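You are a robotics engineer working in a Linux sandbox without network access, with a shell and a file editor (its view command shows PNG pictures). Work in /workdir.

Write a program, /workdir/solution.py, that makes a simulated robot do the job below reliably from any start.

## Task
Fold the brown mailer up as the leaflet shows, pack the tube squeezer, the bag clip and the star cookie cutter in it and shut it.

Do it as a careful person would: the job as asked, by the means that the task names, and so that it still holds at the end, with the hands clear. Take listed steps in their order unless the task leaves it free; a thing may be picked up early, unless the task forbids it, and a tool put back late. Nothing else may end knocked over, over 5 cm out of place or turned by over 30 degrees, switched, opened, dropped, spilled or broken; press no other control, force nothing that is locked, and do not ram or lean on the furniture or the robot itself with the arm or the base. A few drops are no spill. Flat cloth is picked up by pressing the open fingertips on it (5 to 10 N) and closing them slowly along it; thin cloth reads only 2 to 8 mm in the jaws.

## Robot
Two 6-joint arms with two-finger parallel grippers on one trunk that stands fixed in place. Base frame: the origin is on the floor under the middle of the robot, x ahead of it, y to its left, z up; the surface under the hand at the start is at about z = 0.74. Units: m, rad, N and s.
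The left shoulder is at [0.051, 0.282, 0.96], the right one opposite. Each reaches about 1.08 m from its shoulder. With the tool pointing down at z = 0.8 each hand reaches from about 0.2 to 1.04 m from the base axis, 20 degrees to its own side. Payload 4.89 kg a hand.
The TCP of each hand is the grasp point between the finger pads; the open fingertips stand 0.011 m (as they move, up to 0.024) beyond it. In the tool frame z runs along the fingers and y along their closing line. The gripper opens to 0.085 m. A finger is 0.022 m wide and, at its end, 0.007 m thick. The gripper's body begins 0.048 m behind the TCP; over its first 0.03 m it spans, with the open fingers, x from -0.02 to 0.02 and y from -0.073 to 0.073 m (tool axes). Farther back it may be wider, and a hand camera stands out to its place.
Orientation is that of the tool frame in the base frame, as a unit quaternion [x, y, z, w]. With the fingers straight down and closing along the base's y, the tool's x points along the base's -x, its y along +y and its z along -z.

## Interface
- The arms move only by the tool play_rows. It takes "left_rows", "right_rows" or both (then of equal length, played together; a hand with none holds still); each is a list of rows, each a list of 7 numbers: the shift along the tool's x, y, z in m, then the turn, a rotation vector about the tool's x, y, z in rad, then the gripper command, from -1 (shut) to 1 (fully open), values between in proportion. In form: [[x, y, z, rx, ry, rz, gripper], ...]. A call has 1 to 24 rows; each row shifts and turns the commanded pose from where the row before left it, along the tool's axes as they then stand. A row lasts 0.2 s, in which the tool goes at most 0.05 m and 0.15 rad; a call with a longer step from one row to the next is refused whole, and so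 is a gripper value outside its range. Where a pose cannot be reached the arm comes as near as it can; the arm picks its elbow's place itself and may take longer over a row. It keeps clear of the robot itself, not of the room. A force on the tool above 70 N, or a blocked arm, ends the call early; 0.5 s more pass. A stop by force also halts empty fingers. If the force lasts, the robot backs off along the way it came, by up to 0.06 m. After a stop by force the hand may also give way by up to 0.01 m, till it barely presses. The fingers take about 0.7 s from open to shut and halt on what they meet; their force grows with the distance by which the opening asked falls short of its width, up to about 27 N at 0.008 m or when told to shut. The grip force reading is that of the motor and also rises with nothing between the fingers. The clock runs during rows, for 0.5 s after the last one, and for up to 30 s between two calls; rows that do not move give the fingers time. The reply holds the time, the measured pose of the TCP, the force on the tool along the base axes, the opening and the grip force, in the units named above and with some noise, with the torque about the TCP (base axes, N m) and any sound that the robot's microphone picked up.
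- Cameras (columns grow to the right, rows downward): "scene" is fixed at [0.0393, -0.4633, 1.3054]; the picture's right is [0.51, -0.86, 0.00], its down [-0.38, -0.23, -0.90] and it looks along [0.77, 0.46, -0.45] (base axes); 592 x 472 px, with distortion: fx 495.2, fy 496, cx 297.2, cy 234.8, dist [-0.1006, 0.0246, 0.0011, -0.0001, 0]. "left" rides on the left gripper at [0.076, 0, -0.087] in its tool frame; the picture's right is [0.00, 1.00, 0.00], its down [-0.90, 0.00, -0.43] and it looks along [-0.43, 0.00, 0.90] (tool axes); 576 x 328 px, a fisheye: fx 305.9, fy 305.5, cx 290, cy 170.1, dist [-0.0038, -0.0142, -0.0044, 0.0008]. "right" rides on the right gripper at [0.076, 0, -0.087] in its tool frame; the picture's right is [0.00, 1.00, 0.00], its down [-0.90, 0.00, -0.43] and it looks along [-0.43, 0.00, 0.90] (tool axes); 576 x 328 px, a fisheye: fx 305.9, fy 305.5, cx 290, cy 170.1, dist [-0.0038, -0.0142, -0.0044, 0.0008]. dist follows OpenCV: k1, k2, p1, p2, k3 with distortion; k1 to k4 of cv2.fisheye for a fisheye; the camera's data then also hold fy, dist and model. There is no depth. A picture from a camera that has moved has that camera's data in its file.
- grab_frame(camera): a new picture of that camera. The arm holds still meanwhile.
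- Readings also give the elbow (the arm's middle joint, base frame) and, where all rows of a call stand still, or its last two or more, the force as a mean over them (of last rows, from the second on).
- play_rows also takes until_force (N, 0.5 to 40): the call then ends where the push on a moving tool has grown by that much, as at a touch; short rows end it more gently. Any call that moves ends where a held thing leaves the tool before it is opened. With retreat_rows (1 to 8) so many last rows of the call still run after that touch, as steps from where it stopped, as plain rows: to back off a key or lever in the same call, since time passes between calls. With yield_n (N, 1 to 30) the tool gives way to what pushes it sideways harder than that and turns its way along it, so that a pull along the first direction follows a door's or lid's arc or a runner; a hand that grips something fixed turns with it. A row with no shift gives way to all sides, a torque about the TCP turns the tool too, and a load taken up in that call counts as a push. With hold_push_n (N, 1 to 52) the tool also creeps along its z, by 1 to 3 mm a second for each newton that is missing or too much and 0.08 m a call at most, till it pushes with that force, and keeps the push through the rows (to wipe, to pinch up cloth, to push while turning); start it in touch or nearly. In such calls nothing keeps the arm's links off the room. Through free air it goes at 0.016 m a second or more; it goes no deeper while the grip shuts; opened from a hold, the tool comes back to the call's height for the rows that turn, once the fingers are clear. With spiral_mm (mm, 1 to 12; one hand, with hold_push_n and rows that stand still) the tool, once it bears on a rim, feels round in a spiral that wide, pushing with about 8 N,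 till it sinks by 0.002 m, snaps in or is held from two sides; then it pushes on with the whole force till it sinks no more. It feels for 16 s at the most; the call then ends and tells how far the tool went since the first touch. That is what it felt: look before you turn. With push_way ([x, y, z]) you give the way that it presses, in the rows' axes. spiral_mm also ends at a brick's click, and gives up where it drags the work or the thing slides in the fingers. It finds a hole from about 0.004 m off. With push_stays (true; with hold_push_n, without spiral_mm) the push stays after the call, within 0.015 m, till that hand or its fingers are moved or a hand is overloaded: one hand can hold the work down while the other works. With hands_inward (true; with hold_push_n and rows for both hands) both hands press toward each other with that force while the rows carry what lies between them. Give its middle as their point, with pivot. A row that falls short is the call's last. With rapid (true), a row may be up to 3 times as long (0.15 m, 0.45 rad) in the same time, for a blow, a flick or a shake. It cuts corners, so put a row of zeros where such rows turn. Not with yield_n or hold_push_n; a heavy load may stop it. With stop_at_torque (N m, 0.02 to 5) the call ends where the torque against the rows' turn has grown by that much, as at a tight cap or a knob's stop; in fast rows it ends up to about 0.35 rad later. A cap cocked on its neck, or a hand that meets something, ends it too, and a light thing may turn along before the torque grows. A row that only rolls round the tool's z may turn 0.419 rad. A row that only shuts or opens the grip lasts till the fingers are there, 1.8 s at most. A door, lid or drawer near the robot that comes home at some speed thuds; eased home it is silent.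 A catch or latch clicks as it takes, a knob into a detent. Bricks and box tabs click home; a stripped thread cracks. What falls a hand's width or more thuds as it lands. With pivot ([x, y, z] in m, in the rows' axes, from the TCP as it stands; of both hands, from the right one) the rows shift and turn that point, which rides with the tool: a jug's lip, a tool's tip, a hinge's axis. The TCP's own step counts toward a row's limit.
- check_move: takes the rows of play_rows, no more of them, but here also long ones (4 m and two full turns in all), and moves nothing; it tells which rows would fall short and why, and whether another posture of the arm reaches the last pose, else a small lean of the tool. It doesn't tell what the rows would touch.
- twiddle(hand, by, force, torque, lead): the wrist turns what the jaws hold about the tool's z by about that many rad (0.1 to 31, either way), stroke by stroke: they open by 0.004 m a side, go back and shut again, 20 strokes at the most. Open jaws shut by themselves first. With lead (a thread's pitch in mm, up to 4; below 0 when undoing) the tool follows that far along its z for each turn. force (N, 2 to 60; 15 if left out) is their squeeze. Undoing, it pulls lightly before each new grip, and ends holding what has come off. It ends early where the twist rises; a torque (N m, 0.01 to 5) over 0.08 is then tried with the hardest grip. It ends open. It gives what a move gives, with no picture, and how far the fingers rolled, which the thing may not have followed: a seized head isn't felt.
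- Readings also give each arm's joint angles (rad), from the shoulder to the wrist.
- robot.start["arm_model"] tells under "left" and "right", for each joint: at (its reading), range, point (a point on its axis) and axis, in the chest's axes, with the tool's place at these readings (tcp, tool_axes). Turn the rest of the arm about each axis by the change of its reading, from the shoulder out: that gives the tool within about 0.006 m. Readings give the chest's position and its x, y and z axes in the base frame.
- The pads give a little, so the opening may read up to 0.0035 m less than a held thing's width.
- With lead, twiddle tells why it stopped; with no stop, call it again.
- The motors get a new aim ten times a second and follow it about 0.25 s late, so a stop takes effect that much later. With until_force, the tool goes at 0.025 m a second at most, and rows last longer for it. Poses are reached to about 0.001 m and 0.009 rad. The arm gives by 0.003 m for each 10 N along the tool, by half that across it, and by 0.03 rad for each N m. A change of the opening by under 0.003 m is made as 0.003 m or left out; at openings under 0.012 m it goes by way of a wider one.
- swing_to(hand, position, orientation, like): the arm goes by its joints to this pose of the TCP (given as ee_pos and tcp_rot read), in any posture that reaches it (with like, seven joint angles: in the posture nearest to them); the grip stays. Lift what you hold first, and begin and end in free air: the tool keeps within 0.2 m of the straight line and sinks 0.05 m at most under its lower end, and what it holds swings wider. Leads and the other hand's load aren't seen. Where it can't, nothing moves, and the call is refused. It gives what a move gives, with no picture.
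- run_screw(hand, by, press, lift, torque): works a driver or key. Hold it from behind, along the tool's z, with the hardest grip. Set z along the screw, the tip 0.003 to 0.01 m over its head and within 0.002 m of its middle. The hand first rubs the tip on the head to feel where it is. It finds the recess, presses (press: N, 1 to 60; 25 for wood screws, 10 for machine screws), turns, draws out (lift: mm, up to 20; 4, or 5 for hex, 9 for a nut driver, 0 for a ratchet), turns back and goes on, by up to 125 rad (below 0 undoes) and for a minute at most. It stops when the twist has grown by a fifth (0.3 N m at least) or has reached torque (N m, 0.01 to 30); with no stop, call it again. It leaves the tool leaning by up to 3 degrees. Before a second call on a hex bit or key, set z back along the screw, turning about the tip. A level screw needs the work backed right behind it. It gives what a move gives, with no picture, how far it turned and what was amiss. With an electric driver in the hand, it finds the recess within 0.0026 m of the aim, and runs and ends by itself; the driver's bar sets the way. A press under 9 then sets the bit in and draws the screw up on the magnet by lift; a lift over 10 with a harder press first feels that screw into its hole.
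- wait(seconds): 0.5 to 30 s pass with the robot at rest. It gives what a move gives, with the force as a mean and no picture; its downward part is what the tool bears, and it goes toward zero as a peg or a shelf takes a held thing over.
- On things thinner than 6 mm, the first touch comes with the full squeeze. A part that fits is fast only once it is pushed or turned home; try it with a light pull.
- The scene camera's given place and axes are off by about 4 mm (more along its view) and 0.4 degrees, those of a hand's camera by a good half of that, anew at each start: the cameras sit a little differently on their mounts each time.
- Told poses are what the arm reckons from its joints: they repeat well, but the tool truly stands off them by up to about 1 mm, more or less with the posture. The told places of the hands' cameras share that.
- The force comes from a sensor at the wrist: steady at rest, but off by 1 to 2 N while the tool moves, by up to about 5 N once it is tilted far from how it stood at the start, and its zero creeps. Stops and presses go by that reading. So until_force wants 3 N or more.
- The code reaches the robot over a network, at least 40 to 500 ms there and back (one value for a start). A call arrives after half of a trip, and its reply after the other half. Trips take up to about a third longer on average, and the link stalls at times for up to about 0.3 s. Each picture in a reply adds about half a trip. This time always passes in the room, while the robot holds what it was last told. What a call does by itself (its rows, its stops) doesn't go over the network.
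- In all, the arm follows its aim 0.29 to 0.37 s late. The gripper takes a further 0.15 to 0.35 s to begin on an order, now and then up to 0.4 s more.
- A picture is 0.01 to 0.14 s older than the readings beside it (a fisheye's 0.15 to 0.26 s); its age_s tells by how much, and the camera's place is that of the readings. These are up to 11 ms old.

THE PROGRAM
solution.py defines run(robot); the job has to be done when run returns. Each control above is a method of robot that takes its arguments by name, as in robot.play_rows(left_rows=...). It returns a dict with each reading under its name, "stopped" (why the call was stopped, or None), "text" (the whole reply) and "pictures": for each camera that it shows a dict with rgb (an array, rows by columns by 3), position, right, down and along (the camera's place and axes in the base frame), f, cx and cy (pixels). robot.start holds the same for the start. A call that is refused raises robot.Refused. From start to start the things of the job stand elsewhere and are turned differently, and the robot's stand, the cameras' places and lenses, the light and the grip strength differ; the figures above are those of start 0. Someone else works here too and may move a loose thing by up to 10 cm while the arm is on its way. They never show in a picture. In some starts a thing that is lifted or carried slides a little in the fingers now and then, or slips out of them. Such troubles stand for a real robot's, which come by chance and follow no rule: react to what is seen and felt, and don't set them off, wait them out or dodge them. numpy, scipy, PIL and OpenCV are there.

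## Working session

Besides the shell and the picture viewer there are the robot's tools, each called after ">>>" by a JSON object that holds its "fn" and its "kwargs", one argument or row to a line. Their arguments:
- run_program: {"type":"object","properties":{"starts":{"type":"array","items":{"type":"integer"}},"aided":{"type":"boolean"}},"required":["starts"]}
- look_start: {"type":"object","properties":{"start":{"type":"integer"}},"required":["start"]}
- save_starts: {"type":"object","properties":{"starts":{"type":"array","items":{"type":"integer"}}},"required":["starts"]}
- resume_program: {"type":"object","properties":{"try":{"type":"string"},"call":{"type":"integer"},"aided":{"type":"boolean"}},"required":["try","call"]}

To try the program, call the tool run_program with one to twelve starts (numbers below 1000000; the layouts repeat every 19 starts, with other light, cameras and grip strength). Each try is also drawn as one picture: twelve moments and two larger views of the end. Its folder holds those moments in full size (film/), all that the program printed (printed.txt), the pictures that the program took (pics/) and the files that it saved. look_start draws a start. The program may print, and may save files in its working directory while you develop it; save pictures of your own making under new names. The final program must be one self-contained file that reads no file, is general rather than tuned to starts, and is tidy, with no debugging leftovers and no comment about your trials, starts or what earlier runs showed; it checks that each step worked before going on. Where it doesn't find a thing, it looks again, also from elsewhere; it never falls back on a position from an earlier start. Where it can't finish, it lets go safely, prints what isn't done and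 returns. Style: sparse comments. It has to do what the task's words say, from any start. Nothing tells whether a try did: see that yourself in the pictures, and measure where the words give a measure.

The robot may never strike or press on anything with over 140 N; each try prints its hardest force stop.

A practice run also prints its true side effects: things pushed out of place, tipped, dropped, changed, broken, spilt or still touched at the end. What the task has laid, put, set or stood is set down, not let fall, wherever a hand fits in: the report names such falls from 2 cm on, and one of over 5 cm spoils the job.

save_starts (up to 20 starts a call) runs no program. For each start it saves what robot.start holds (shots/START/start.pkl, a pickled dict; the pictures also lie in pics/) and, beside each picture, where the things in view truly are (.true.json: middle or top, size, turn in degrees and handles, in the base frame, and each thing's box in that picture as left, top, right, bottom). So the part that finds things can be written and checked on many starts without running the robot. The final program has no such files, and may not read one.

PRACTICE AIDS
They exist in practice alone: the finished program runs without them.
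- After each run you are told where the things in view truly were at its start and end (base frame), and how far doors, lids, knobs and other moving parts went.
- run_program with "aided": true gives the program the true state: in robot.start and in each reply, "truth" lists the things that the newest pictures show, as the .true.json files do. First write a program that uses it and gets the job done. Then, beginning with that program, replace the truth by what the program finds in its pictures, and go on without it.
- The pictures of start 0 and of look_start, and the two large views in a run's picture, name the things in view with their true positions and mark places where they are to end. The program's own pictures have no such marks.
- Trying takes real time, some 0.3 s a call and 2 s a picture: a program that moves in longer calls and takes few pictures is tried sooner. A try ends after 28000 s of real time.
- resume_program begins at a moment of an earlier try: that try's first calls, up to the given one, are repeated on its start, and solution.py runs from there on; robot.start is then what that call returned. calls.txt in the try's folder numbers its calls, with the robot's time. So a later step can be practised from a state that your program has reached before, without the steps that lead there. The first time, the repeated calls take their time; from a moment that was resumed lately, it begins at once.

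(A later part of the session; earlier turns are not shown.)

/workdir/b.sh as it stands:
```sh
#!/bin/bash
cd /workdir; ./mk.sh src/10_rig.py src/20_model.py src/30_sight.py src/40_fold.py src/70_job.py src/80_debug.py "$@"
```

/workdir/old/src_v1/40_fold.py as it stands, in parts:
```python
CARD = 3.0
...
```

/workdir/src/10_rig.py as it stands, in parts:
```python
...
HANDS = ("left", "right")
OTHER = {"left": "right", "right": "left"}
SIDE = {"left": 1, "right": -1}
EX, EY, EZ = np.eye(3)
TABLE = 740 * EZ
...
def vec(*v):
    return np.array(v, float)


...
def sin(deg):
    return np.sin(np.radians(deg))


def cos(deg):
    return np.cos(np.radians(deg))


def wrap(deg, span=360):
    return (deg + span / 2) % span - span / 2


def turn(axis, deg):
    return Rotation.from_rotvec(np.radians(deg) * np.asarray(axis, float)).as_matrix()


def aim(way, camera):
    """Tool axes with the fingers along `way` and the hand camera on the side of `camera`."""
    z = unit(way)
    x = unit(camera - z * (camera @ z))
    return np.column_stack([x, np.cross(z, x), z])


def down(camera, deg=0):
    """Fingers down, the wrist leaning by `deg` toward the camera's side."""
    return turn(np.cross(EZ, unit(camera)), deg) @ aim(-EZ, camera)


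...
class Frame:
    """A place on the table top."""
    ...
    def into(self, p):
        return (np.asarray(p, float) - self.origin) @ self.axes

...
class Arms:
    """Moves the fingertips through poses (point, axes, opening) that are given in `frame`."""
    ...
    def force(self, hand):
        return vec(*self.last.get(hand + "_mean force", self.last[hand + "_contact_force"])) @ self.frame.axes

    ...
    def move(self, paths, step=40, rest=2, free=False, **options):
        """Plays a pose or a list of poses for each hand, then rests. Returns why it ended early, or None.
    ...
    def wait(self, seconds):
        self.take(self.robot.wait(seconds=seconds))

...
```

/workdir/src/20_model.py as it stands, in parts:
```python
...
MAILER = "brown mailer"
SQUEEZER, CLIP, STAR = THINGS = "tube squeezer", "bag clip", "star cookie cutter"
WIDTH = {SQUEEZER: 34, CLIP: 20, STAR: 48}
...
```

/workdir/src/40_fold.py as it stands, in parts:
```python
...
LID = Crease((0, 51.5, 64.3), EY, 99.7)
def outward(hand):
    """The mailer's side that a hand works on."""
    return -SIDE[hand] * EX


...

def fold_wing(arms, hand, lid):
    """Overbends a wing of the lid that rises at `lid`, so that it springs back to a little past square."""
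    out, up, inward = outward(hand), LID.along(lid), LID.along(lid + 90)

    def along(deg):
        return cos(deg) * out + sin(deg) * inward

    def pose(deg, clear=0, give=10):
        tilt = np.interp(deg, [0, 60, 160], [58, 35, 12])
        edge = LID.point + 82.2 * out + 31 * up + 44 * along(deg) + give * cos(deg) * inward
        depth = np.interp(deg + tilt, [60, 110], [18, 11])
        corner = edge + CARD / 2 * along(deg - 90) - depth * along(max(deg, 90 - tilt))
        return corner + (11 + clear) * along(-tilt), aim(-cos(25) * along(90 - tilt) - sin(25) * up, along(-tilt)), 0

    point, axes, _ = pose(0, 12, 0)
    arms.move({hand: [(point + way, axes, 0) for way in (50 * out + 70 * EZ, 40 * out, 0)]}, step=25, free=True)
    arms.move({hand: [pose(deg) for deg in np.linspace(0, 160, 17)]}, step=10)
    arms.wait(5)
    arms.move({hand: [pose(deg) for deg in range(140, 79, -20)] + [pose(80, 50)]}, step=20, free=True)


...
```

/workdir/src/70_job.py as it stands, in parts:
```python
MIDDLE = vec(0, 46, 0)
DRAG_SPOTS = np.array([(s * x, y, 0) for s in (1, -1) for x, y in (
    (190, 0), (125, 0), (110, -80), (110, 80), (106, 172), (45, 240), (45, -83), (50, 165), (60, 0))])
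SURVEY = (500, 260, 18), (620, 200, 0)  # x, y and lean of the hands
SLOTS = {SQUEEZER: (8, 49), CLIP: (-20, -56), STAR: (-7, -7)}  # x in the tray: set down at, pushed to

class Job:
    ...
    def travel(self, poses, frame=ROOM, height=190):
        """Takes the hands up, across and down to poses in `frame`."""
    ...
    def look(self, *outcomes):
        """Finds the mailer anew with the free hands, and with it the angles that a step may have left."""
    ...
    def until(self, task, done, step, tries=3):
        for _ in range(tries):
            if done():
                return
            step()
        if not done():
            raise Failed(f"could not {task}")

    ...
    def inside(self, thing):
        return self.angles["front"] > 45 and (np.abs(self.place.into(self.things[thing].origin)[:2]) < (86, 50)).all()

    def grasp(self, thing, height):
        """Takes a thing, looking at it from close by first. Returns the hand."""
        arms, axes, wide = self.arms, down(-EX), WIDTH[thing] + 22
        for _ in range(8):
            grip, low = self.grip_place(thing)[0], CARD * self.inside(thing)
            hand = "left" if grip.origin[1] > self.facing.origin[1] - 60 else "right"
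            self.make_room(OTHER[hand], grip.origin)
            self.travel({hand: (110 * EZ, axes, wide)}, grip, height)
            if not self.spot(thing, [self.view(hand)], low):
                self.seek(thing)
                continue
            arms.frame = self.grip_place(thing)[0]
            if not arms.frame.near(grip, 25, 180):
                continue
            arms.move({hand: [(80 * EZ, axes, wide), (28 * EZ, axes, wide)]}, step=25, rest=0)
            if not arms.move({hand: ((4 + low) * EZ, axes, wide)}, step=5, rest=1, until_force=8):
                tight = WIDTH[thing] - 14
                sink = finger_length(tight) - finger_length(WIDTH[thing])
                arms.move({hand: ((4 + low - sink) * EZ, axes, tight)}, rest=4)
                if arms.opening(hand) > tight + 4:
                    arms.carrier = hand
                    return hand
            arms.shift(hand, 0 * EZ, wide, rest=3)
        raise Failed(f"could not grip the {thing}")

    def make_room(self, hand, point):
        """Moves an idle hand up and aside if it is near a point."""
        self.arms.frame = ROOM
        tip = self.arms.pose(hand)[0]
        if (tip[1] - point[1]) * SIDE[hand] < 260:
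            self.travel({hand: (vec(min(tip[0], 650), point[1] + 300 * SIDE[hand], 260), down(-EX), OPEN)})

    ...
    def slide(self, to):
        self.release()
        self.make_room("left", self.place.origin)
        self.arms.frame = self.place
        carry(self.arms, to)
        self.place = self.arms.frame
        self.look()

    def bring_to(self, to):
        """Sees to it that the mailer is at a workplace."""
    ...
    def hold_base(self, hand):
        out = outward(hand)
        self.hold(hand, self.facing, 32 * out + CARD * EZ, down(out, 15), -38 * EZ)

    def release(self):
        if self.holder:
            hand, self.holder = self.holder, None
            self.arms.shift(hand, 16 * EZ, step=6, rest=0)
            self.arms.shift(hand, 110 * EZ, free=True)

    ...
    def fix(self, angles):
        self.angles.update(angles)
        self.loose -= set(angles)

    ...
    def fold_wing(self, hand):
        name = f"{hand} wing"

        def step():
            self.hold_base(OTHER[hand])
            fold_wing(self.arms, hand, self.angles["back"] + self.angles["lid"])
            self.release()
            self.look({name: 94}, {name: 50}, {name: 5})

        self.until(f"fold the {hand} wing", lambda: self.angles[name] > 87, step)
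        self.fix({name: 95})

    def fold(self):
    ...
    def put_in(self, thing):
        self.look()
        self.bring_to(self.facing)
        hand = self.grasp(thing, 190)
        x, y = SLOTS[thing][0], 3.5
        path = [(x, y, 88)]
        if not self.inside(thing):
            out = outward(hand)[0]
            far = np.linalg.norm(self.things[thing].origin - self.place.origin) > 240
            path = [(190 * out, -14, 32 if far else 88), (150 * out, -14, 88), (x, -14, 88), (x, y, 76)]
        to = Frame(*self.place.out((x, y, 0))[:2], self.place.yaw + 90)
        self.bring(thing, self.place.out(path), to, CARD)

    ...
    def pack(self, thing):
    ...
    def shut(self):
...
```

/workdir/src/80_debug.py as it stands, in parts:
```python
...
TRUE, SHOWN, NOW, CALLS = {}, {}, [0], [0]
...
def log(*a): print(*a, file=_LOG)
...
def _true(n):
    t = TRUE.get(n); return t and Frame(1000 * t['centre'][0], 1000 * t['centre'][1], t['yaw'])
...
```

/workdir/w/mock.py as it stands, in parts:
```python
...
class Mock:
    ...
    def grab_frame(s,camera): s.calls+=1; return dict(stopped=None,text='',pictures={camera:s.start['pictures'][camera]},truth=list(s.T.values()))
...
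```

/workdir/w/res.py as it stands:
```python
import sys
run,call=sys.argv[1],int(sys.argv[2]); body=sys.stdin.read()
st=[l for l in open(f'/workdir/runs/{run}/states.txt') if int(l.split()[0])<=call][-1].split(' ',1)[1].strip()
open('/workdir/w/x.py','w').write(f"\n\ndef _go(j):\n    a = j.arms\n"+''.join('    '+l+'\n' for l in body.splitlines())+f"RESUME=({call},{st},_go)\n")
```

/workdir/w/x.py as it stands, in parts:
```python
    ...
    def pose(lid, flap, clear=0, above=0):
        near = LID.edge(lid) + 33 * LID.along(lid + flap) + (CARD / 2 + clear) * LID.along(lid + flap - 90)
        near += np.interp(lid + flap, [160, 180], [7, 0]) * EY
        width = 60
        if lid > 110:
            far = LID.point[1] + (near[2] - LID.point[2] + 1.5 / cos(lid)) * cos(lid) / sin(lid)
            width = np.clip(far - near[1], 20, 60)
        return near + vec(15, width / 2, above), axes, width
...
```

```bash
cd /workdir; python3 w/res.py 049_start47 46 <<'E'
def drag(self):
    arms, now, course = self.arms, self.place, self.course()
    spin = np.clip(1.08 * wrap(self.across.yaw - now.yaw), -65, 65)
    way = [(point, 0) for point in course] + [(course[-1], deg) for deg in np.linspace(0, spin, 7)[1:]]
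    tracks = np.stack([point + (DRAG_SPOTS - MIDDLE) @ turn(EZ, now.yaw + deg).T for point, deg in way], axis=1)
    tracks = [t for t in tracks if t[:, 0].min() > self.edge + 20 and t[:, 0].max() < min(self.edge + 400, 900)]
    def worth(pair):
        reach = max(np.linalg.norm(t[:, :2] - (51, 282 * SIDE[hand]), axis=1).max() for hand, t in zip(HANDS, pair))
        return (pair[0] - pair[1])[:, 1].min() - 2 * max(reach - 820, 0)
    pair = max(((a, b) for a in tracks for b in tracks), key=worth)
    def poses(index, z):
        return {hand: [(track[i] + z * EZ, turn(EZ, way[i][1] - spin / 2) @ down(-EX, 10), 0) for i in index]
                for hand, track in zip(HANDS, pair)}
    self.travel({hand: path[0] for hand, path in poses([0], 12).items()}, height=100)
    arms.move(poses([0], 0.3), step=4)
    arms.move(poses(range(1, len(way)), 0.3), step=3, until_force=15)
    arms.move({hand: (arms.pose(hand)[0] + 40 * EZ, *arms.pose(hand)[1:]) for hand in HANDS}, step=15, rest=0)
    self.place = Frame(*(course[-1] - turn(EZ, now.yaw + spin) @ MIDDLE)[:2], now.yaw + spin)
    self.look()
for _ in range(4):
    drag(j)
E
./b.sh w/x.py
```

```text
built
```

>>> {"fn": "resume_program", "kwargs": {
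  "try": "049_start47",
  "call": 46,
  "aided": true
}}

```text
start 47: the program ran to its end; ended at 150 s after 33 calls; force stops 0; side effects: none; picture: runs/050_start47/film.png
truly, at the start (base frame, m): brown mailer middle [0.701, 0.119, 0.741], turned 143.0 degrees; tube squeezer middle [0.616, -0.274, 0.748], turned 8.0 degrees; brown mailer inside top [0.699, 0.116, 0.743], turned 143.0 degrees; bag clip middle [0.861, 0.299, 0.748], turned -26.0 degrees; star cookie cutter middle [0.541, 0.358, 0.748], turned -160.0 degrees; brown mailer tuck flap middle [0.554, -0.073, 0.741], turned to -0.0 degrees (shut 90.0, open 0.0); brown mailer lid middle [0.601, -0.012, 0.741], turned to -0.0 degrees (shut 90.0, open 0.0); brown mailer left lid wing middle [0.685, -0.075, 0.741], turned to 0.0 degrees (shut 90.0, open 0.0); brown mailer right inner wall middle [0.547, 0.237, 0.741], turned to -0.0 degrees (shut 90.0, open 0.0); brown mailer right lid wing middle [0.518, 0.052, 0.741], turned to 0.0 degrees (shut 90.0, open 0.0); brown mailer back wall middle [0.651, 0.053, 0.741], turned to -0.0 degrees (shut 90.0, open 0.0); brown mailer right wall top middle [0.574, 0.216, 0.741], turned to -0.0 degrees (shut 90.0, open 0.0); brown mailer left back ear middle [0.741, -0.014, 0.741], turned to 0.0 degrees (shut 90.0, open 0.0); brown mailer right front ear middle [0.661, 0.252, 0.741], turned to -0.0 degrees (shut 90.0, open 0.0); brown mailer right outer wall middle [0.601, 0.195, 0.741], turned to -0.0 degrees (shut 90.0, open 0.0); brown mailer right back ear middle [0.562, 0.123, 0.741], turned to 0.0 degrees (shut 90.0, open 0.0)
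truly, at the end (base frame, m): brown mailer middle [0.593, 0.179, 0.742], turned 141.0 degrees; tube squeezer middle [0.616, -0.274, 0.748], turned 8.0 degrees; brown mailer inside top [0.59, 0.176, 0.743], turned 141.0 degrees; bag clip middle [0.484, 0.52, 0.748], turned 0.0 degrees; star cookie cutter middle [0.605, 0.526, 0.748], turned -145.0 degrees; brown mailer right front ear middle [0.556, 0.313, 0.742], turned to 0.0 degrees (shut 90.0, open 0.0); brown mailer left lid wing middle [0.572, -0.015, 0.742], turned to 0.1 degrees (shut 90.0, open 0.0); brown mailer right outer wall middle [0.495, 0.257, 0.742], turned to 0.0 degrees (shut 90.0, open 0.0); brown mailer left back ear middle [0.63, 0.045, 0.742], turned to 0.0 degrees (shut 90.0, open 0.0); brown mailer lid middle [0.49, 0.05, 0.742], turned to 0.0 degrees (shut 90.0, open 0.0); brown mailer right wall top middle [0.468, 0.279, 0.742], turned to -0.1 degrees (shut 90.0, open 0.0); brown mailer front wall middle [0.645, 0.243, 0.742], turned to 0.0 degrees (shut 90.0, open 0.0); brown mailer back wall middle [0.541, 0.114, 0.741], turned to -0.0 degrees (shut 90.0, open 0.0); brown mailer right inner wall middle [0.442, 0.3, 0.742], turned to 0.1 degrees (shut 90.0, open 0.0); brown mailer tuck flap middle [0.441, -0.01, 0.742], turned to -0.0 degrees (shut 90.0, open 0.0); brown mailer right back ear middle [0.454, 0.186, 0.742], turned to 0.0 degrees (shut 90.0, open 0.0)
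truly, parts that move: brown mailer tuck flap turns from 90 (shut) to 0 (open) degrees: -0 at the start, -0 to -0 on the way, -0 at the end; brown mailer lid turns from 90 (shut) to 0 (open) degrees: -0 at the start, -0 to -0 on the way, 0 at the end; brown mailer left lid wing turns from 90 (shut) to 0 (open) degrees: 0 at the start, 0 to 0.1 on the way, 0.1 at the end; brown mailer right inner wall turns from 90 (shut) to 0 (open) degrees: -0 at the start, -0 to 0.1 on the way, 0.1 at the end; brown mailer right lid wing turns from 90 (shut) to 0 (open) degrees: 0 at the start, 0 to 0 on the way, 0 at the end; brown mailer back wall turns from 90 (shut) to 0 (open) degrees: -0 at the start, -0 to -0 on the way, -0 at the end; brown mailer right wall top turns from 90 (shut) to 0 (open) degrees: -0 at the start, -0.1 to -0 on the way, -0.1 at the end; brown mailer left back ear turns from 90 (shut) to 0 (open) degrees: 0 at the start, 0 to 0 on the way, 0 at the end
end 79 149.5
```

```bash
cd /workdir; grep 'drag\|NOTE' runs/050_start47/log.txt | grep -v 'travel' | cut -c1-150
```

```text
49 83s drag:1359<_go l[550.5 234.    4.5] F[-4  1 13] w0 r[741.7 -11.5   3.8] F[-1 -1  7] w0
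  NOTE 50 ["stopped in row 19 (left hand): the force on the tool changed by as much as was asked; the commanded pose now lies on the row's line, as fa
50 88s drag:1360<_go l[506.7 257.4   4.8] F[-1  0  1] w0 r[699.1  13.4   4.3] F[-1  0  2] w0 mailer@665,140,143
51 89s drag:1361<_go l[507.6 257.2  44.3] F[-1  0  1] w0 r[699.8  13.6  44.1] F[ 0  0 -1] w0
57 102s drag:1359<_go l[514.3 254.3   4.5] F[-2  1 12] w0 r[706.8  10.9   4. ] F[-1  0  7] w0
  NOTE 58 ["stopped in row 15 (left hand): the force on the tool changed by as much as was asked; the commanded pose now lies on the row's line, as fa
58 106s drag:1360<_go l[486.1 269.7   4.9] F[-2  0  3] w0 r[677.5  26.3   4.4] F[0 1 1] w0 mailer@640,154,143
59 107s drag:1361<_go l[486.1 269.7  43.9] F[-1 -1  0] w0 r[677.7  26.3  43.6] F[0 0 0] w0
65 120s drag:1359<_go l[489.4 269.1   4.1] F[-1  3 13] w0 r[681.7  24.7   4. ] F[-1 -1  7] w0
  NOTE 66 ["stopped in row 15 (left hand): the force on the tool changed by as much as was asked; the commanded pose now lies on the row's line, as fa
66 124s drag:1360<_go l[458.5 284.    4.8] F[-2  0  2] w0 r[650.3  41.3   4.6] F[0 0 0] w0 mailer@614,168,143
67 125s drag:1361<_go l[458.6 284.2  44.3] F[-1  0  0] w0 r[651.5  41.5  44.1] F[0 1 0] w0
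73 139s drag:1359<_go l[575.4 297.6   4.8] F[-2  0 10] w0 r[768.1  54.7   4.1] F[-1  0  7] w0
  NOTE 74 ["stopped in row 18 (left hand): the force on the tool changed by as much as was asked; the commanded pose now lies on the row's line, as fa
74 143s drag:1360<_go l[554.6 312.    5.1] F[0 0 2] w0 r[737.3  63.    4.4] F[0 0 1] w0 mailer@593,179,141
75 144s drag:1361<_go l[554.  311.9  44.2] F[-1 -1  1] w0 r[737.1  63.3  43.9] F[0 1 0] w0
```

```bash
cd /workdir; sed -n '/^def _go/,$p' runs/047_start28/solution.py | head -30 | cut -c1-170; grep -v '^LOOK\|travel' runs/047_start28/log.txt | cut -c1-120 | head -40
```

```text
def _go(j):
    a = j.arms
    def trial(name,spot,axes,push,step=5):
        j.look(); now=j.place; c=now.out(MIDDLE)
        def P(deg,z): return {h:(c+turn(EZ,now.yaw+deg)@(s-MIDDLE)+z[h]*EZ, turn(EZ,deg+32)@ax,0) for h,s,ax in zip(HANDS,(spot,vec(-110,80,0)),(axes,down(-EX)))}
        U={h:12 for h in HANDS}; d0=137-now.yaw
        j.travel(P(0,U),height=60); a.move(P(0,{h:0.5 for h in HANDS}),step=4)
        for _ in range(2):
            for h in HANDS: a.shift(h,-.3*(push-a.force(h)[2])*EZ,step=3)
        Z={h:a.pose(h)[0][2] for h in HANDS}
        a.move({h:[P(d,Z)[h] for d in np.linspace(0,d0,5)[1:]] for h in HANDS},step=4)
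        f=a.force('left')
        why=a.move({h:[P(d0-d,Z)[h] for d in range(5,26,5)] for h in HANDS},step=step,until_force=15)
        log('RESULT',name,'STOP' if why else 'ok',a.tip('left'),f,a.force('left'))
        a.move({h:(a.pose(h)[0]+40*EZ,*a.pose(h)[1:]) for h in HANDS},step=15,free=True)
        j.place=Frame(*(c-turn(EZ,125)@MIDDLE)[:2],125)
    I=vec(190,0,0)
    trial('base',I,down(-EX),11)
    trial('light',I,down(-EX),4)
    trial('rolled',I,down(EY),11)
    trial('lean out',I,down(-EX,-15),11)
    trial('lean in',I,down(-EX,15),11)
    trial('outer',vec(125,0,0),down(-EX),11)
    trial('ear',vec(110,-80,0),down(-EX),11)
RESUME=(77,{'edge': 406.0, 'mounts': {'left': [1.8035240060999245, -0.3459192717837124, 1.2903362399154457, -0.13848348837394797, -0.07227765183859697, -0.415511198343811
84 161s trial:1343<_go l[452.3 306.    2.4] F[-1  0  6] w0 r[617.   42.6   2.7] F[-1  0  4] w0
85 162s trial:1345<_go l[452.3 305.9   2.3] F[-3  0 11] w0
86 164s trial:1345<_go r[617.   42.6   2.6] F[-3 -1  8] w0 hold[-3  0 11]
87 166s trial:1345<_go l[452.3 305.9   2.3] F[-3  0 11] w0 hold[-3 -1  8]
88 167s trial:1345<_go r[617.   42.6   2.6] F[-3 -1 10] w0
89 169s trial:1347<_go l[452.3 305.9   2.3] F[-3  0 11] w0 r[617.   42.6   2.6] F[-3 -1 10] w0
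  NOTE 90 ["stopped in row 4 (left hand): the force on the tool changed by as much as was asked; the commanded pose now 
90 171s trial:1349<_go l[457.1 309.4   2.8] F[0 0 1] w0 r[615.9  41.9   2.9] F[-1  1  1] w0 mailer@593,177,135
RESULT base STOP [457.1 309.4   2.8] [-2.8  0.4 11. ] [0.2 0.1 0.7]
91 172s trial:1351<_go l[457.2 309.7  42.1] F[0 0 0] w0 r[615.7  42.   42.3] F[-1 -1  0] w0
97 186s trial:1343<_go l[458.7 311.    2.6] F[-1  0  4] w0 r[613.3  41.1   2.5] F[-1  0  4] w0
98 188s trial:1345<_go l[458.7 311.    2.6] F[-1  0  5] w0
99 189s trial:1345<_go r[613.3  41.1   2.5] F[-1  0  4] w0 hold[-1  0  5]
100 191s trial:1345<_go l[458.7 311.    2.6] F[-1  0  5] w0
101 192s trial:1345<_go r[613.3  41.1   2.5] F[-1  0  4] w0
102 194s trial:1347<_go l[453.3 306.7   2.4] F[1 1 3] w0 r[617.   43.1   2.6] F[-2 -1  5] w0
  NOTE 103 ["stopped in row 5 (left hand): the force on the tool changed by as much as was asked; the commanded pose now
103 196s trial:1349<_go l[464.3 313.8   2.9] F[1 1 4] w0 r[611.3  40.2   2.6] F[-2  0  3] w0
RESULT light STOP [464.3 313.8   2.9] [1.2 0.7 2.8] [0.8 0.6 3.8]
104 198s trial:1351<_go l[463.8 313.9  41.3] F[0 0 0] w0 r[611.1  40.2  40.4] F[0 0 0] w0
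110 210s trial:1343<_go l[459.7 311.7   2.3] F[-2  0  7] w0 r[612.   40.7   2.6] F[-1  0  4] w0
111 212s trial:1345<_go l[459.7 311.8   2.3] F[-2  0  9] w0
112 213s trial:1345<_go r[612.   40.7   2.5] F[-2 -1  8] w0
113 215s trial:1345<_go l[459.7 311.8   2.2] F[-2  0 12] w0
114 216s trial:1345<_go r[612.   40.7   2.5] F[-3 -1 10] w0 hold[-2  0 12]
115 218s trial:1347<_go l[453.4 307.    2.5] F[ 2  3 10] w0 r[617.1  43.8   2.4] F[-3 -3 10] w0 mailer@592,178,136
  NOTE 116 ["stopped in row 3 (left hand): the force on the tool changed by as much as was asked; the commanded pose now
116 220s trial:1349<_go l[454.1 307.3   2.6] F[0 0 1] w0 r[616.9  43.5   2.8] F[0 1 0] w0 mailer@593,177,135
RESULT rolled STOP [454.1 307.3   2.6] [2.3 2.7 9.8] [ 0.4 -0.1  1. ]
117 222s trial:1351<_go l[454.6 307.8  41.9] F[0 0 0] w0 r[616.8  43.2  41.9] F[0 0 0] w0
123 234s trial:1343<_go l[456.3 309.5   4.9] F[-3 -1 14] w0 r[615.1  41.9   2.6] F[-2 -1  5] w0
124 236s trial:1345<_go l[456.3 309.5   4.9] F[-3  0 13] w0
125 237s trial:1345<_go r[615.1  41.9   2.5] F[-3 -1  9] w0
126 239s trial:1345<_go l[456.3 309.5   5. ] F[-2  0  9] w0
127 240s trial:1345<_go r[615.2  42.    2.4] F[-4 -1 11] w0
128 242s trial:1347<_go l[455.2 308.3   5. ] F[1 4 8] w0 r[617.   43.1   2.5] F[-4 -4 12] w0
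  NOTE 129 ["stopped in row 5 (left hand): the force on the tool changed by as much as was asked; the commanded pose now
129 244s trial:1349<_go l[462.7 312.7   5.6] F[0 0 1] w0 r[613.3  41.4   2.8] F[0 0 1] w0 mailer@595,176,133
RESULT lean out STOP [462.7 312.7   5.6] [0.7 3.7 7.5] [ 0.  -0.2  0.9]
130 246s trial:1351<_go l[462.3 312.4  45.1] F[ 0 -1  0] w0 r[613.5  41.2  42.5] F[0 0 0] w0
```

```bash
cd /workdir; python3 w/res.py 049_start47 46 <<'E'
def drag(self, to, push):
    arms, now, course = self.arms, self.place, self.course()
    spin = np.clip(1.08 * wrap(to - now.yaw), -65, 65)
    way = [(point, 0) for point in course] + [(course[-1], deg) for deg in np.linspace(0, spin, 7)[1:]]
    pair = np.stack([point + (np.array([(190, 0, 0), (-110, 80, 0)]) - MIDDLE) @ turn(EZ, now.yaw + deg).T for point, deg in way], axis=1)
    def poses(index, z):
        return {hand: [(track[i] + z[hand] * EZ, turn(EZ, way[i][1] - spin / 2) @ down(-EX), 0) for i in index]
                for hand, track in zip(HANDS, pair)}
    self.travel({hand: path[0] for hand, path in poses([0], dict.fromkeys(HANDS, 12)).items()}, height=100)
    z = dict.fromkeys(HANDS, -1.5)
    arms.move(poses([0], z), step=4)
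    if push:
        z = {h: -1.5 + np.clip(0.3 * (arms.force(h)[2] - push), -2, 3) for h in HANDS}
        arms.move(poses([0], z), step=4)
    f = [round(arms.force(h)[2]) for h in HANDS]
    why = arms.move(poses(range(1, len(way)), z), step=3)
    g = [round(arms.force(h)[2]) for h in HANDS]
    arms.move({hand: (arms.pose(hand)[0] + 40 * EZ, *arms.pose(hand)[1:]) for hand in HANDS}, step=15, rest=0)
    self.place = Frame(*(course[-1] - turn(EZ, now.yaw + spin) @ MIDDLE)[:2], now.yaw + spin)
    self.look()
    log('RESULT', push, 'STOP' if why else 'ok', f, g, round(now.yaw), to, round(self.place.yaw))
for push in (0, 5, 0, 5):
    for k in range(6):
        drag(j, 90 if j.place.yaw > 115 else 140, push)
E
./b.sh w/x.py
```

```text
built
```

>>> {"fn": "resume_program", "kwargs": {
  "try": "049_start47",
  "call": 46,
  "aided": true
}}

```text
start 47: the program ran to its end; ended at 844 s after 266 calls; force stops 0; side effects: none; picture: runs/051_start47/film.png
truly, at the start (base frame, m): brown mailer middle [0.701, 0.119, 0.741], turned 143.0 degrees; tube squeezer middle [0.616, -0.274, 0.748], turned 8.0 degrees; brown mailer inside top [0.699, 0.116, 0.743], turned 143.0 degrees; bag clip middle [0.861, 0.299, 0.748], turned -26.0 degrees; star cookie cutter middle [0.541, 0.358, 0.748], turned -160.0 degrees; brown mailer tuck flap middle [0.554, -0.073, 0.741], turned to -0.0 degrees (shut 90.0, open 0.0); brown mailer lid middle [0.601, -0.012, 0.741], turned to -0.0 degrees (shut 90.0, open 0.0); brown mailer left lid wing middle [0.685, -0.075, 0.741], turned to 0.0 degrees (shut 90.0, open 0.0); brown mailer right inner wall middle [0.547, 0.237, 0.741], turned to -0.0 degrees (shut 90.0, open 0.0); brown mailer right lid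 wing middle [0.518, 0.052, 0.741], turned to 0.0 degrees (shut 90.0, open 0.0); brown mailer back wall middle [0.651, 0.053, 0.741], turned to -0.0 degrees (shut 90.0, open 0.0); brown mailer right wall top middle [0.574, 0.216, 0.741], turned to -0.0 degrees (shut 90.0, open 0.0); brown mailer left back ear middle [0.741, -0.014, 0.741], turned to 0.0 degrees (shut 90.0, open 0.0); brown mailer right front ear middle [0.661, 0.252, 0.741], turned to -0.0 degrees (shut 90.0, open 0.0); brown mailer right outer wall middle [0.601, 0.195, 0.741], turned to -0.0 degrees (shut 90.0, open 0.0); brown mailer right back ear middle [0.562, 0.123, 0.741], turned to 0.0 degrees (shut 90.0, open 0.0)
truly, at the end (base frame, m): brown mailer middle [0.594, 0.184, 0.742], turned 137.0 degrees; tube squeezer middle [0.616, -0.274, 0.748], turned 8.0 degrees; brown mailer inside top [0.591, 0.181, 0.743], turned 137.0 degrees; bag clip middle [0.484, 0.52, 0.748], turned 0.0 degrees; star cookie cutter middle [0.605, 0.526, 0.748], turned -145.0 degrees; brown mailer left lid wing middle [0.56, -0.008, 0.742], turned to 0.2 degrees (shut 90.0, open 0.0); brown mailer right front ear middle [0.566, 0.32, 0.742], turned to 0.0 degrees (shut 90.0, open 0.0); brown mailer right outer wall middle [0.502, 0.268, 0.742], turned to -0.0 degrees (shut 90.0, open 0.0); brown mailer left back ear middle [0.621, 0.047, 0.742], turned to 0.0 degrees (shut 90.0, open 0.0); brown mailer right wall top middle [0.476, 0.292, 0.742], turned to -0.1 degrees (shut 90.0, open 0.0); brown mailer lid middle [0.482, 0.063, 0.742], turned to 0.0 degrees (shut 90.0, open 0.0); brown mailer front wall middle [0.65, 0.244, 0.742], turned to 0.2 degrees (shut 90.0, open 0.0); brown mailer right inner wall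 middle [0.451, 0.315, 0.742], turned to 0.1 degrees (shut 90.0, open 0.0); brown mailer back wall middle [0.537, 0.122, 0.742], turned to 0.0 degrees (shut 90.0, open 0.0); brown mailer tuck flap middle [0.43, 0.006, 0.742], turned to -0.0 degrees (shut 90.0, open 0.0); brown mailer right back ear middle [0.456, 0.2, 0.742], turned to 0.0 degrees (shut 90.0, open 0.0)
truly, parts that move: brown mailer tuck flap turns from 90 (shut) to 0 (open) degrees: -0 at the start, -0 to -0 on the way, -0 at the end; brown mailer lid turns from 90 (shut) to 0 (open) degrees: -0 at the start, -0 to -0 on the way, 0 at the end; brown mailer left lid wing turns from 90 (shut) to 0 (open) degrees: 0 at the start, 0 to 0.2 on the way, 0.2 at the end; brown mailer right inner wall turns from 90 (shut) to 0 (open) degrees: -0 at the start, -0 to 0.4 on the way, 0.1 at the end; brown mailer right lid wing turns from 90 (shut) to 0 (open) degrees: 0 at the start, 0 to 0.1 on the way, 0 at the end; brown mailer back wall turns from 90 (shut) to 0 (open) degrees: -0 at the start, -0 to -0 on the way, 0 at the end; brown mailer right wall top turns from 90 (shut) to 0 (open) degrees: -0 at the start, -0.4 to -0 on the way, -0.1 at the end; brown mailer left back ear turns from 90 (shut) to 0 (open) degrees: 0 at the start, 0 to 0.1 on the way, 0 at the end
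end 312 844.0
```

```bash
cd /workdir; grep 'RESULT' runs/051_start47/log.txt | cut -c1-150
```

```text
RESULT 0 ok [12, 6] [16, 8] 143 90 90
RESULT 0 ok [12, 9] [13, 11] 90 140 140
RESULT 0 ok [11, 6] [14, 8] 140 90 92
RESULT 0 ok [12, 7] [12, 8] 92 140 138
RESULT 0 ok [14, 8] [15, 8] 138 90 91
RESULT 0 ok [11, 8] [10, 8] 91 140 138
RESULT 5 ok [6, 7] [7, 6] 138 90 94
RESULT 5 ok [8, 8] [6, 8] 94 140 137
RESULT 5 ok [8, 7] [7, 6] 137 90 93
RESULT 5 ok [8, 8] [7, 8] 93 140 137
RESULT 5 ok [9, 7] [10, 6] 137 90 92
RESULT 5 ok [8, 8] [7, 7] 92 140 137
RESULT 0 ok [11, 8] [13, 8] 137 90 92
RESULT 0 ok [9, 9] [9, 10] 92 140 138
RESULT 0 ok [12, 6] [16, 8] 138 90 92
RESULT 0 ok [9, 7] [9, 8] 92 140 138
RESULT 0 ok [10, 7] [16, 8] 138 90 92
RESULT 0 ok [9, 7] [9, 9] 92 140 138
RESULT 5 ok [8, 7] [10, 9] 138 90 92
RESULT 5 ok [7, 6] [7, 5] 92 140 137
RESULT 5 ok [6, 7] [10, 8] 137 90 92
RESULT 5 ok [7, 8] [5, 8] 92 140 137
RESULT 5 ok [6, 7] [6, 7] 137 90 93
RESULT 5 ok [7, 7] [6, 8] 93 140 138
```

```bash
cd /workdir; python3 - <<'E'
def sub(f,a,b,n=1):
    s=open(f).read(); assert s.count(a)==n,(f,a,s.count(a)); open(f,'w').write(s.replace(a,b))
F,J,S='src/40_fold.py','src/70_job.py','src/30_sight.py'
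sub(J,'''        def poses(index, z):
            return {hand: [(track[i] + z * EZ, turn(EZ, way[i][1] - spin / 2) @ down(-EX), 0) for i in index]
                    for hand, track in zip(HANDS, pair)}

        self.travel({hand: path[0] for hand, path in poses([0], 12).items()}, height=100)
        arms.move(poses([0], -1.5), step=4)
        arms.move(poses(range(1, len(way)), -1.5), step=3)
''','''        def poses(index, heights):
            return {hand: [(track[i] + z * EZ, turn(EZ, way[i][1] - spin / 2) @ down(-EX), 0) for i in index]
                    for hand, track, z in zip(HANDS, pair, heights)}

        self.travel({hand: path[0] for hand, path in poses([0], (12, 12)).items()}, height=100)
        arms.move(poses([0], (-1.5, -1.5)), step=4)
        even = [np.clip(0.3 * (arms.force(hand)[2] - 6) - 1.5, -3.5, 1) for hand in HANDS]
        arms.move(poses(range(len(way)), even), step=3)
''')
E
python3 w/res.py 049_start24 303 <<'E'
import inspect
def fw(arms, hand, lid, top):
    out, up, inward = outward(hand), LID.along(lid), LID.along(lid + 90)
    def along(deg):
        return cos(deg) * out + sin(deg) * inward
    def pose(deg, clear=0, give=10):
        tilt = np.interp(deg, [0, 60, 160], [58, 35, 12])
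        edge = LID.point + 82.2 * out + 31 * up + 44 * along(deg) + give * cos(deg) * inward
        depth = np.interp(deg + tilt, [60, 110], [18, 11])
        corner = edge + CARD / 2 * along(deg - 90) - depth * along(max(deg, 90 - tilt))
        return corner + (11 + clear) * along(-tilt), aim(-cos(25) * along(90 - tilt) - sin(25) * up, along(-tilt)), 0
    point, axes, _ = pose(0, 12, 0)
    arms.move({hand: [(point + way, axes, 0) for way in (50 * out + 70 * EZ, 40 * out, 0)]}, step=25, free=True)
    arms.move({hand: [pose(deg) for deg in np.linspace(0, top, 17)]}, step=10)
    arms.wait(5)
    peak = TRUE[hand + ' wing']['now'], TRUE['lid']['now']
    arms.move({hand: [pose(deg) for deg in range(140, 79, -20)] + [pose(80, 50)]}, step=20, free=True)
    arms.wait(10)
    log('RESULT', hand, top, peak, TRUE[hand + ' wing']['now'])
a.frame = j.place
for hand, tops in (("right", (146, 150, 154)), ("left", (150, 154))):
    for top in tops:
        j.hold_base(OTHER[hand])
        fw(a, hand, j.angles["back"] + j.angles["lid"], top)
        j.release()
        j.look({hand + " wing": 94}, {hand + " wing": 50})
E
./b.sh w/x.py; sed -n 246,251p runs/049_start24/log.txt | cut -c1-150
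```

```text
built
299 654s roll_side:615<fold_side r[90.5 19.5 19.9] F[1 1 0] w30 ri=86
300 655s roll_side:616<fold_side r[ 90.9  19.7 109.7] F[1 1 0] w30
301 660s travel:711<watch r[536.9 -20.5 259.8] F[0 0 0] w85
LOOK 302 v035 ok miss[0.009, 0.01, 0.009] cpu0.2 at[490.6 119.1]-90.1 err[0.9 0.6]-0.1 lid=-41/-42 ri=90/86 ro=89/90 rt=90/94?
304 665s fold_wing:635<fold_wing r[123.4  94.8  66.8] F[0 1 0] w0
305 670s fold_wing:636<fold_wing r[62.  70.7 88.8] F[ 1 -1  1] w0 back=90 lid=-51 rw=167
```

>>> {"fn": "resume_program", "kwargs": {
  "try": "049_start24",
  "call": 303,
  "aided": true
}}

```text
start 24: the program ran to its end; ended at 886 s after 84 calls; force stops 0; side effects: none; picture: runs/052_start24/film.png
truly, at the start (base frame, m): brown mailer middle [0.494, 0.082, 0.741], turned -110.0 degrees; tube squeezer middle [0.51, -0.353, 0.748], turned -133.0 degrees; brown mailer inside top [0.498, 0.081, 0.743], turned -110.0 degrees; bag clip middle [0.578, 0.367, 0.748], turned -178.0 degrees; star cookie cutter middle [0.771, 0.164, 0.748], turned 139.0 degrees; brown mailer left inner wall middle [0.561, 0.264, 0.741], turned to -0.0 degrees (shut 90.0, open 0.0); brown mailer left wall top middle [0.55, 0.232, 0.741], turned to -0.0 degrees (shut 90.0, open 0.0); leaflet middle [0.811, -0.285, 0.873], turned -100.0 degrees; brown mailer left outer wall middle [0.538, 0.2, 0.741], turned to -0.0 degrees (shut 90.0, open 0.0); brown mailer left front ear middle [0.457, 0.216, 0.741], turned to -0.0 degrees (shut 90.0, open 0.0); brown mailer left back ear middle [0.61, 0.16, 0.741], turned to 0.0 degrees (shut 90.0, open 0.0); brown mailer right lid wing middle [0.612, -0.073, 0.741], turned to 0.0 degrees (shut 90.0, open 0.0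); brown mailer right back ear middle [0.532, -0.051, 0.741], turned to 0.0 degrees (shut 90.0, open 0.0); brown mailer left lid wing middle [0.685, 0.124, 0.741], turned to 0.0 degrees (shut 90.0, open 0.0); brown mailer tuck flap middle [0.722, -0.001, 0.741], turned to -0.0 degrees (shut 90.0, open 0.0); brown mailer right inner wall middle [0.428, -0.1, 0.741], turned to -0.0 degrees (shut 90.0, open 0.0)
truly, at the end (base frame, m): brown mailer middle [0.485, 0.12, 0.741], turned -90.0 degrees; tube squeezer middle [0.51, -0.353, 0.748], turned -133.0 degrees; brown mailer inside top [0.489, 0.12, 0.743], turned -90.0 degrees; bag clip middle [0.438, 0.52, 0.748], turned -180.0 degrees; star cookie cutter middle [0.556, 0.526, 0.748], turned 143.0 degrees; brown mailer right lid wing middle [0.556, 0.041, 0.856], turned to 99.0 degrees (shut 90.0, open 0.0); brown mailer left lid wing middle [0.556, 0.198, 0.856], turned to 99.1 degrees (shut 90.0, open 0.0); brown mailer tuck flap middle [0.627, 0.12, 0.895], turned to 0.8 degrees (shut 90.0, open 0.0); brown mailer left wall top middle [0.485, 0.21, 0.805], turned to 87.6 degrees (shut 90.0, open 0.0); brown mailer right wall top middle [0.485, 0.03, 0.804], turned to 93.3 degrees (shut 90.0, open 0.0); brown mailer lid middle [0.572, 0.12, 0.84], turned to -44.3 degrees (shut 90.0, open 0.0); brown mailer right back ear middle [0.514, 0.03, 0.772], turned to 89.4 degrees (shut 90.0, open 0.0); brown mailer left back ear middle [0.514, 0.21, 0.772], turned to 89.4 degrees (shut 90.0, open 0.0); brown mailer right outer wall middle [0.485, 0.026, 0.773], turned to 89.6 degrees (shut 90.0, open 0.0); brown mailer left outer wall middle [0.485, 0.213, 0.773], turned to 89.6 degrees (shut 90.0, open 0.0); brown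 mailer left inner wall middle [0.485, 0.206, 0.774], turned to 91.7 degrees (shut 90.0, open 0.0)
truly, parts that move: brown mailer left inner wall turns from 90 (shut) to 0 (open) degrees: -0 at the start, -0 to 120.5 on the way, 91.7 at the end; brown mailer left wall top turns from 90 (shut) to 0 (open) degrees: -0 at the start, -0 to 88.2 on the way, 87.6 at the end; brown mailer left outer wall turns from 90 (shut) to 0 (open) degrees: -0 at the start, -0 to 90.4 on the way, 89.6 at the end; brown mailer left front ear turns from 90 (shut) to 0 (open) degrees: -0 at the start, -23.2 to 153.3 on the way, 89.4 at the end; brown mailer left back ear turns from 90 (shut) to 0 (open) degrees: 0 at the start, -27.7 to 148.2 on the way, 89.4 at the end; brown mailer right lid wing turns from 90 (shut) to 0 (open) degrees: 0 at the start, 0 to 165.7 on the way, 99 at the end; brown mailer right back ear turns from 90 (shut) to 0 (open) degrees: 0 at the start, -27.7 to 149.2 on the way, 89.4 at the end; brown mailer left lid wing turns from 90 (shut) to 0 (open) degrees: 0 at the start, -0.1 to 165.8 on the way, 99.1 at the end
end 387 884.8
```

```bash
cd /workdir; grep 'RESULT\|LOOK\|Error' runs/052_start24/log.txt | sed 's/cpu.*err//' | cut -c1-150
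```

```text
RESULT right 146 (154.7, -47.4) 90.6
LOOK 314 v001 ok miss[0.01, 0.01, 0.01] [-0.   0.8]0.1 lid=-43/-44 ri=90/86 ro=89/90 rt=90/94 rw=87/90
LOOK 321 v002 ok miss[0.016, 0.012] [0.2 1.3]0.4 lid=-43/-44 ri=90/86 ro=88/90 rt=90/94 rw=87/90?
RESULT right 150 (162.7, -49.4) 97.2
LOOK 332 v003 ok miss[0.012, 0.018, 0.012] [-0.2  1. ]0.1 lid=-43/-45 ri=90/86 ro=90/90 rt=90/94 rw=96/97
LOOK 339 v004 ok miss[0.016, 0.012] [-0.2  1.5]0.3 lid=-44/-45 ri=90/86 ro=88/90 rt=90/94 rw=96/97?
RESULT right 154 (165.7, -50.2) 99.3
LOOK 350 v005 ok miss[0.011, 0.019, 0.011] [-0.2  1.2]0.1 lid=-43/-44 ri=90/86 ro=89/90 rt=90/93 rw=98/99
LOOK 357 v006 ok miss[0.008, 0.007] [0.5 0.9]0.6 lid=-43/-44 ri=90/86 ro=89/90 rt=90/93 rw=99/99
RESULT left 150 (158.9, -49.8) 93.3
LOOK 368 v007 ok miss[0.016, 0.016, 0.013] [-0.3  1.4]0.1 lw=93/93 lid=-43/-45 ri=90/86? ro=90/90 rt=90/93 rw=98/99
LOOK 375 v008 ok miss[0.007, 0.005] [0.5 1. ]0.4 lw=94/93? lid=-43/-44 ri=90/86 ro=90/90 rt=90/93 rw=100/99
RESULT left 154 (165.8, -49.9) 99.2
LOOK 386 v009 ok miss[0.011, 0.023, 0.012] [0.4 0.7]0.1 lw=99/99 lid=-43/-44 ri=90/86? ro=90/90 rt=90/93 rw=97/99
```

```bash
cd /workdir; python3 - <<'E'
def sub(f,a,b,n=1):
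    s=open(f).read(); assert s.count(a)==n,(f,a,s.count(a)); open(f,'w').write(s.replace(a,b))
F,J,S='src/40_fold.py','src/70_job.py','src/30_sight.py'
sub(F,'def fold_wing(arms, hand, lid):\n    """Overbends a wing of the lid that rises at `lid`, so that it springs back to a little past square."""',
 'def fold_wing(arms, hand, lid, top):\n    """Overbends a wing of the lid that rises at `lid` to `top`, so that it springs back to a little past square."""')
sub(F,'np.linspace(0, 160, 17)','np.linspace(0, top, 17)')
sub(J,'''        name = f"{hand} wing"

        def step():
            self.hold_base(OTHER[hand])
            fold_wing(self.arms, hand, self.angles["back"] + self.angles["lid"])
            self.release()
            self.look({name: 94}, {name: 50}, {name: 5})

        self.until(f"fold the {hand} wing", lambda: self.angles[name] > 87, step)
        self.fix({name: 95})
''','''        name, angles = f"{hand} wing", self.angles

        def step():
            self.hold_base(OTHER[hand])
            fold_wing(self.arms, hand, angles["back"] + angles["lid"], 151 if angles[name] < 60 else 162)
            self.release()
            self.look({name: 95}, {name: 50}, {name: 5})

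        self.until(f"fold the {hand} wing", lambda: angles[name] > 89, step)
        self.fix({name: 96})
''')
E
./mk.sh src/10_rig.py src/20_model.py src/30_sight.py src/40_fold.py src/70_job.py; awk 'length>120' solution.py; grep -n 'truth\|print\|open(' solution.py; ./b.sh
```

```text
built
1233:        print(f"Stopped: {reason}. Not done: {', '.join(name for name, _ in steps)}.")
built
```

```bash
cd /workdir; python3 - <<'E'
def sub(f,a,b,n=1):
    s=open(f).read(); assert s.count(a)==n,(f,a,s.count(a)); open(f,'w').write(s.replace(a,b))
F,J,S='src/40_fold.py','src/70_job.py','src/30_sight.py'
sub(J,'''                tight = WIDTH[thing] - 14
                sink''','''                tight = SQUEEZE[thing]
                sink''')
sub(J,'''SLOTS = {''','''SQUEEZE = {SQUEEZER: 8, CLIP: 6, STAR: 34}  # the opening asked for in a grip
SLOTS = {''')
sub(J,'''        self.make_room("left", self.place.origin)
        self.arms.frame = self.place
        carry''','''        self.make_room("left", np.maximum(self.place.origin, to.origin))
        self.arms.frame = self.place
        carry''')
sub(J,'''        self.bring_to(self.facing)
        hand = self.grasp(thing, 190)
''','''        self.bring_to(self.facing)
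        x, y, _ = self.place.into(self.things[thing].origin)
        if not self.inside(thing) and abs(x) < 170 and abs(y) < 130:  # no room for the hand beside the tray
            self.slide(Frame(*self.place.out((x - np.copysign(190, x), 0, 0))[:2], self.place.yaw))
        hand = self.grasp(thing, 190)
''')
E
cat > w/drop.sh <<'EOF'
#!/bin/bash
# drop.sh RUN CALL X1 X2 X3
cd /workdir; python3 w/res.py $1 $2 <<E
def dropper(X):
    orig = Job.bring
    def bring(self, thing, path, to, low):
        Job.bring = orig
        hand = self.arms.carrier; out = outward(hand)[0]; m0 = Arms.move
        def move(a, paths, **k):
            Arms.move = m0
            legs = paths[hand]; p, ax, w = legs[2]
            q = to.into(self.place.out((X * out, -14, 88)))
            m0(a, {hand: legs[:3] + [(q, ax, w)]}, step=25, rest=0)
            a.carrier = None; m0(a, {hand: (q, ax, WIDTH[thing] + 12)}, rest=3); m0(a, {hand: (q, ax, w)}, rest=3); a.carrier = hand
            a.robot.grab_frame(camera=hand); t = TRUE[thing]
            log('RESULT drop', thing, X, self.place.into(1000 * vec(*t['centre']) - TABLE), t['yaw'])
            return 'left the tool'
        Arms.move = move
        orig(self, thing, path, to, low)
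    Job.bring = bring
j.fix({"left wing": 98, "right wing": 98})
for thing, X in zip(THINGS, ($3, $4, $5)):
    if X: dropper(X)
    j.pack(thing)
    log('RESULT packed', thing, _true(MAILER).into(1000 * vec(*TRUE[thing]['centre']) - TABLE), TRUE[thing]['yaw'], CALLS[0])
j.shut()
log('RESULT lid', TRUE['lid']['now'])
E
./b.sh w/x.py
EOF
chmod +x w/drop.sh; grep -n 'LOOK' runs/049_start24/log.txt | awk '{print $2,$3}' | tail -14 | tr '\n' ';'; grep -n 'fold_wing\|put_in' runs/049_start24/log.txt | sed -n 6,12p | cut -c1-100
```

```text
265 v033;286 v034;302 v035;312 v036;320 v037;330 v038;334 v039;357 v044;379 v049;395 v053;408 v057;417 v058;429 v059;441 v060;264:322 702s fold_wing:635<fold_wing l[-122.7   94.7   66. ] F[1 2 0] w0
265:323 708s fold_wing:636<fold_wing l[-62.7  72.3  88. ] F[ 0 -1  2] w0 lid=-51 lw=168
266:325 716s fold_wing:638<fold_wing l[-142.1   70.9   88.6] F[1 0 1] w0 lw=99
267:326 717s release:1032<fold_wing r[33.3 -3.7  5.3] F[0 1 2] w0 lid=-45 mailer@487,119,-90
268:327 719s release:1033<fold_wing r[ 33.5  -5.1 113.8] F[ 0 -1  0] w0
276:338 730s grasp:876<put_in r[ 0.8 -0.1 28. ] F[-1  1  0] w57
277:339 732s grasp:877<put_in r[ 1.2 -0.3  4.6] F[-1  1  0] w57
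```

```bash
cd /workdir; w/drop.sh 049_start24 330 125 104 108
```

```text
built
```

>>> {"fn": "resume_program", "kwargs": {
  "try": "049_start24",
  "call": 330,
  "aided": true
}}

```text
start 24: the program ran to its end; ended at 1044 s after 173 calls; force stops 0; side effects: post cutter was dropped, not set down; star cookie cutter was let fall 6 cm into its place; picture: runs/053_start24/film.png
truly, at the start (base frame, m): brown mailer middle [0.494, 0.082, 0.741], turned -110.0 degrees; tube squeezer middle [0.51, -0.353, 0.748], turned -133.0 degrees; brown mailer inside top [0.498, 0.081, 0.743], turned -110.0 degrees; bag clip middle [0.578, 0.367, 0.748], turned -178.0 degrees; star cookie cutter middle [0.771, 0.164, 0.748], turned 139.0 degrees; brown mailer left inner wall middle [0.561, 0.264, 0.741], turned to -0.0 degrees (shut 90.0, open 0.0); brown mailer left wall top middle [0.55, 0.232, 0.741], turned to -0.0 degrees (shut 90.0, open 0.0); leaflet middle [0.811, -0.285, 0.873], turned -100.0 degrees; brown mailer left outer wall middle [0.538, 0.2, 0.741], turned to -0.0 degrees (shut 90.0, open 0.0); brown mailer left front ear middle [0.457, 0.216, 0.741], turned to -0.0 degrees (shut 90.0, open 0.0); brown mailer left back ear middle [0.61, 0.16, 0.741], turned to 0.0 degrees (shut 90.0, open 0.0); brown mailer right lid wing middle [0.612, -0.073, 0.741], turned to 0.0 degrees (shut 90.0, open 0.0); brown mailer right back ear middle [0.532, -0.051, 0.741], turned to 0.0 degrees (shut 90.0, open 0.0); brown mailer left lid wing middle [0.685, 0.124, 0.741], turned to 0.0 degrees (shut 90.0, open 0.0); brown mailer tuck flap middle [0.722, -0.001, 0.741], turned to -0.0 degrees (shut 90.0, open 0.0); brown mailer right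 inner wall middle [0.428, -0.1, 0.741], turned to -0.0 degrees (shut 90.0, open 0.0)
truly, at the end (base frame, m): brown mailer middle [0.49, 0.09, 0.741], turned -90.0 degrees; tube squeezer middle [0.494, 0.04, 0.751], turned 179.0 degrees; brown mailer inside top [0.494, 0.09, 0.743], turned -90.0 degrees; bag clip middle [0.495, 0.146, 0.751], turned -180.0 degrees; star cookie cutter middle [0.553, 0.267, 0.763], turned 5.0 degrees; brown mailer tuck flap middle [0.631, 0.089, 0.897], turned to 0.9 degrees (shut 90.0, open 0.0); brown mailer left lid wing middle [0.561, 0.168, 0.856], turned to 98.7 degrees (shut 90.0, open 0.0); brown mailer lid middle [0.577, 0.089, 0.841], turned to -43.2 degrees (shut 90.0, open 0.0); brown mailer right lid wing middle [0.56, 0.011, 0.856], turned to 98.2 degrees (shut 90.0, open 0.0); brown mailer left wall top middle [0.491, 0.18, 0.805], turned to 87.6 degrees (shut 90.0, open 0.0); leaflet middle [0.811, -0.285, 0.873], turned -100.0 degrees; brown mailer back wall middle [0.542, 0.09, 0.773], turned to 89.4 degrees (shut 90.0, open 0.0); brown mailer right wall top middle [0.49, 0.0, 0.804], turned to 93.4 degrees (shut 90.0, open 0.0); brown mailer left inner wall middle [0.491, 0.176, 0.774], turned to 91.7 degrees (shut 90.0, open 0.0); brown mailer left outer wall middle [0.491, 0.183, 0.773], turned to 89.6 degrees (shut 90.0, open 0.0)
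truly, parts that move: brown mailer left inner wall turns from 90 (shut) to 0 (open) degrees: -0 at the start, -0 to 91.7 on the way, 91.7 at the end; brown mailer left wall top turns from 90 (shut) to 0 (open) degrees: -0 at the start, -0 to 88 on the way, 87.6 at the end; brown mailer left outer wall turns from 90 (shut) to 0 (open) degrees: -0 at the start, -0 to 89.6 on the way, 89.6 at the end; brown mailer left front ear turns from 90 (shut) to 0 (open) degrees: -0 at the start, -0 to 89.4 on the way, 89.4 at the end; brown mailer left back ear turns from 90 (shut) to 0 (open) degrees: 0 at the start, 0 to 89.4 on the way, 89.4 at the end; brown mailer right lid wing turns from 90 (shut) to 0 (open) degrees: 0 at the start, 0 to 167 on the way, 98.2 at the end; brown mailer right back ear turns from 90 (shut) to 0 (open) degrees: 0 at the start, 0 to 89.4 on the way, 89.4 at the end; brown mailer left lid wing turns from 90 (shut) to 0 (open) degrees: 0 at the start, -0.1 to 167.8 on the way, 98.7 at the end
Failed the star cookie cutter cannot be found
end 503 1044.1
```

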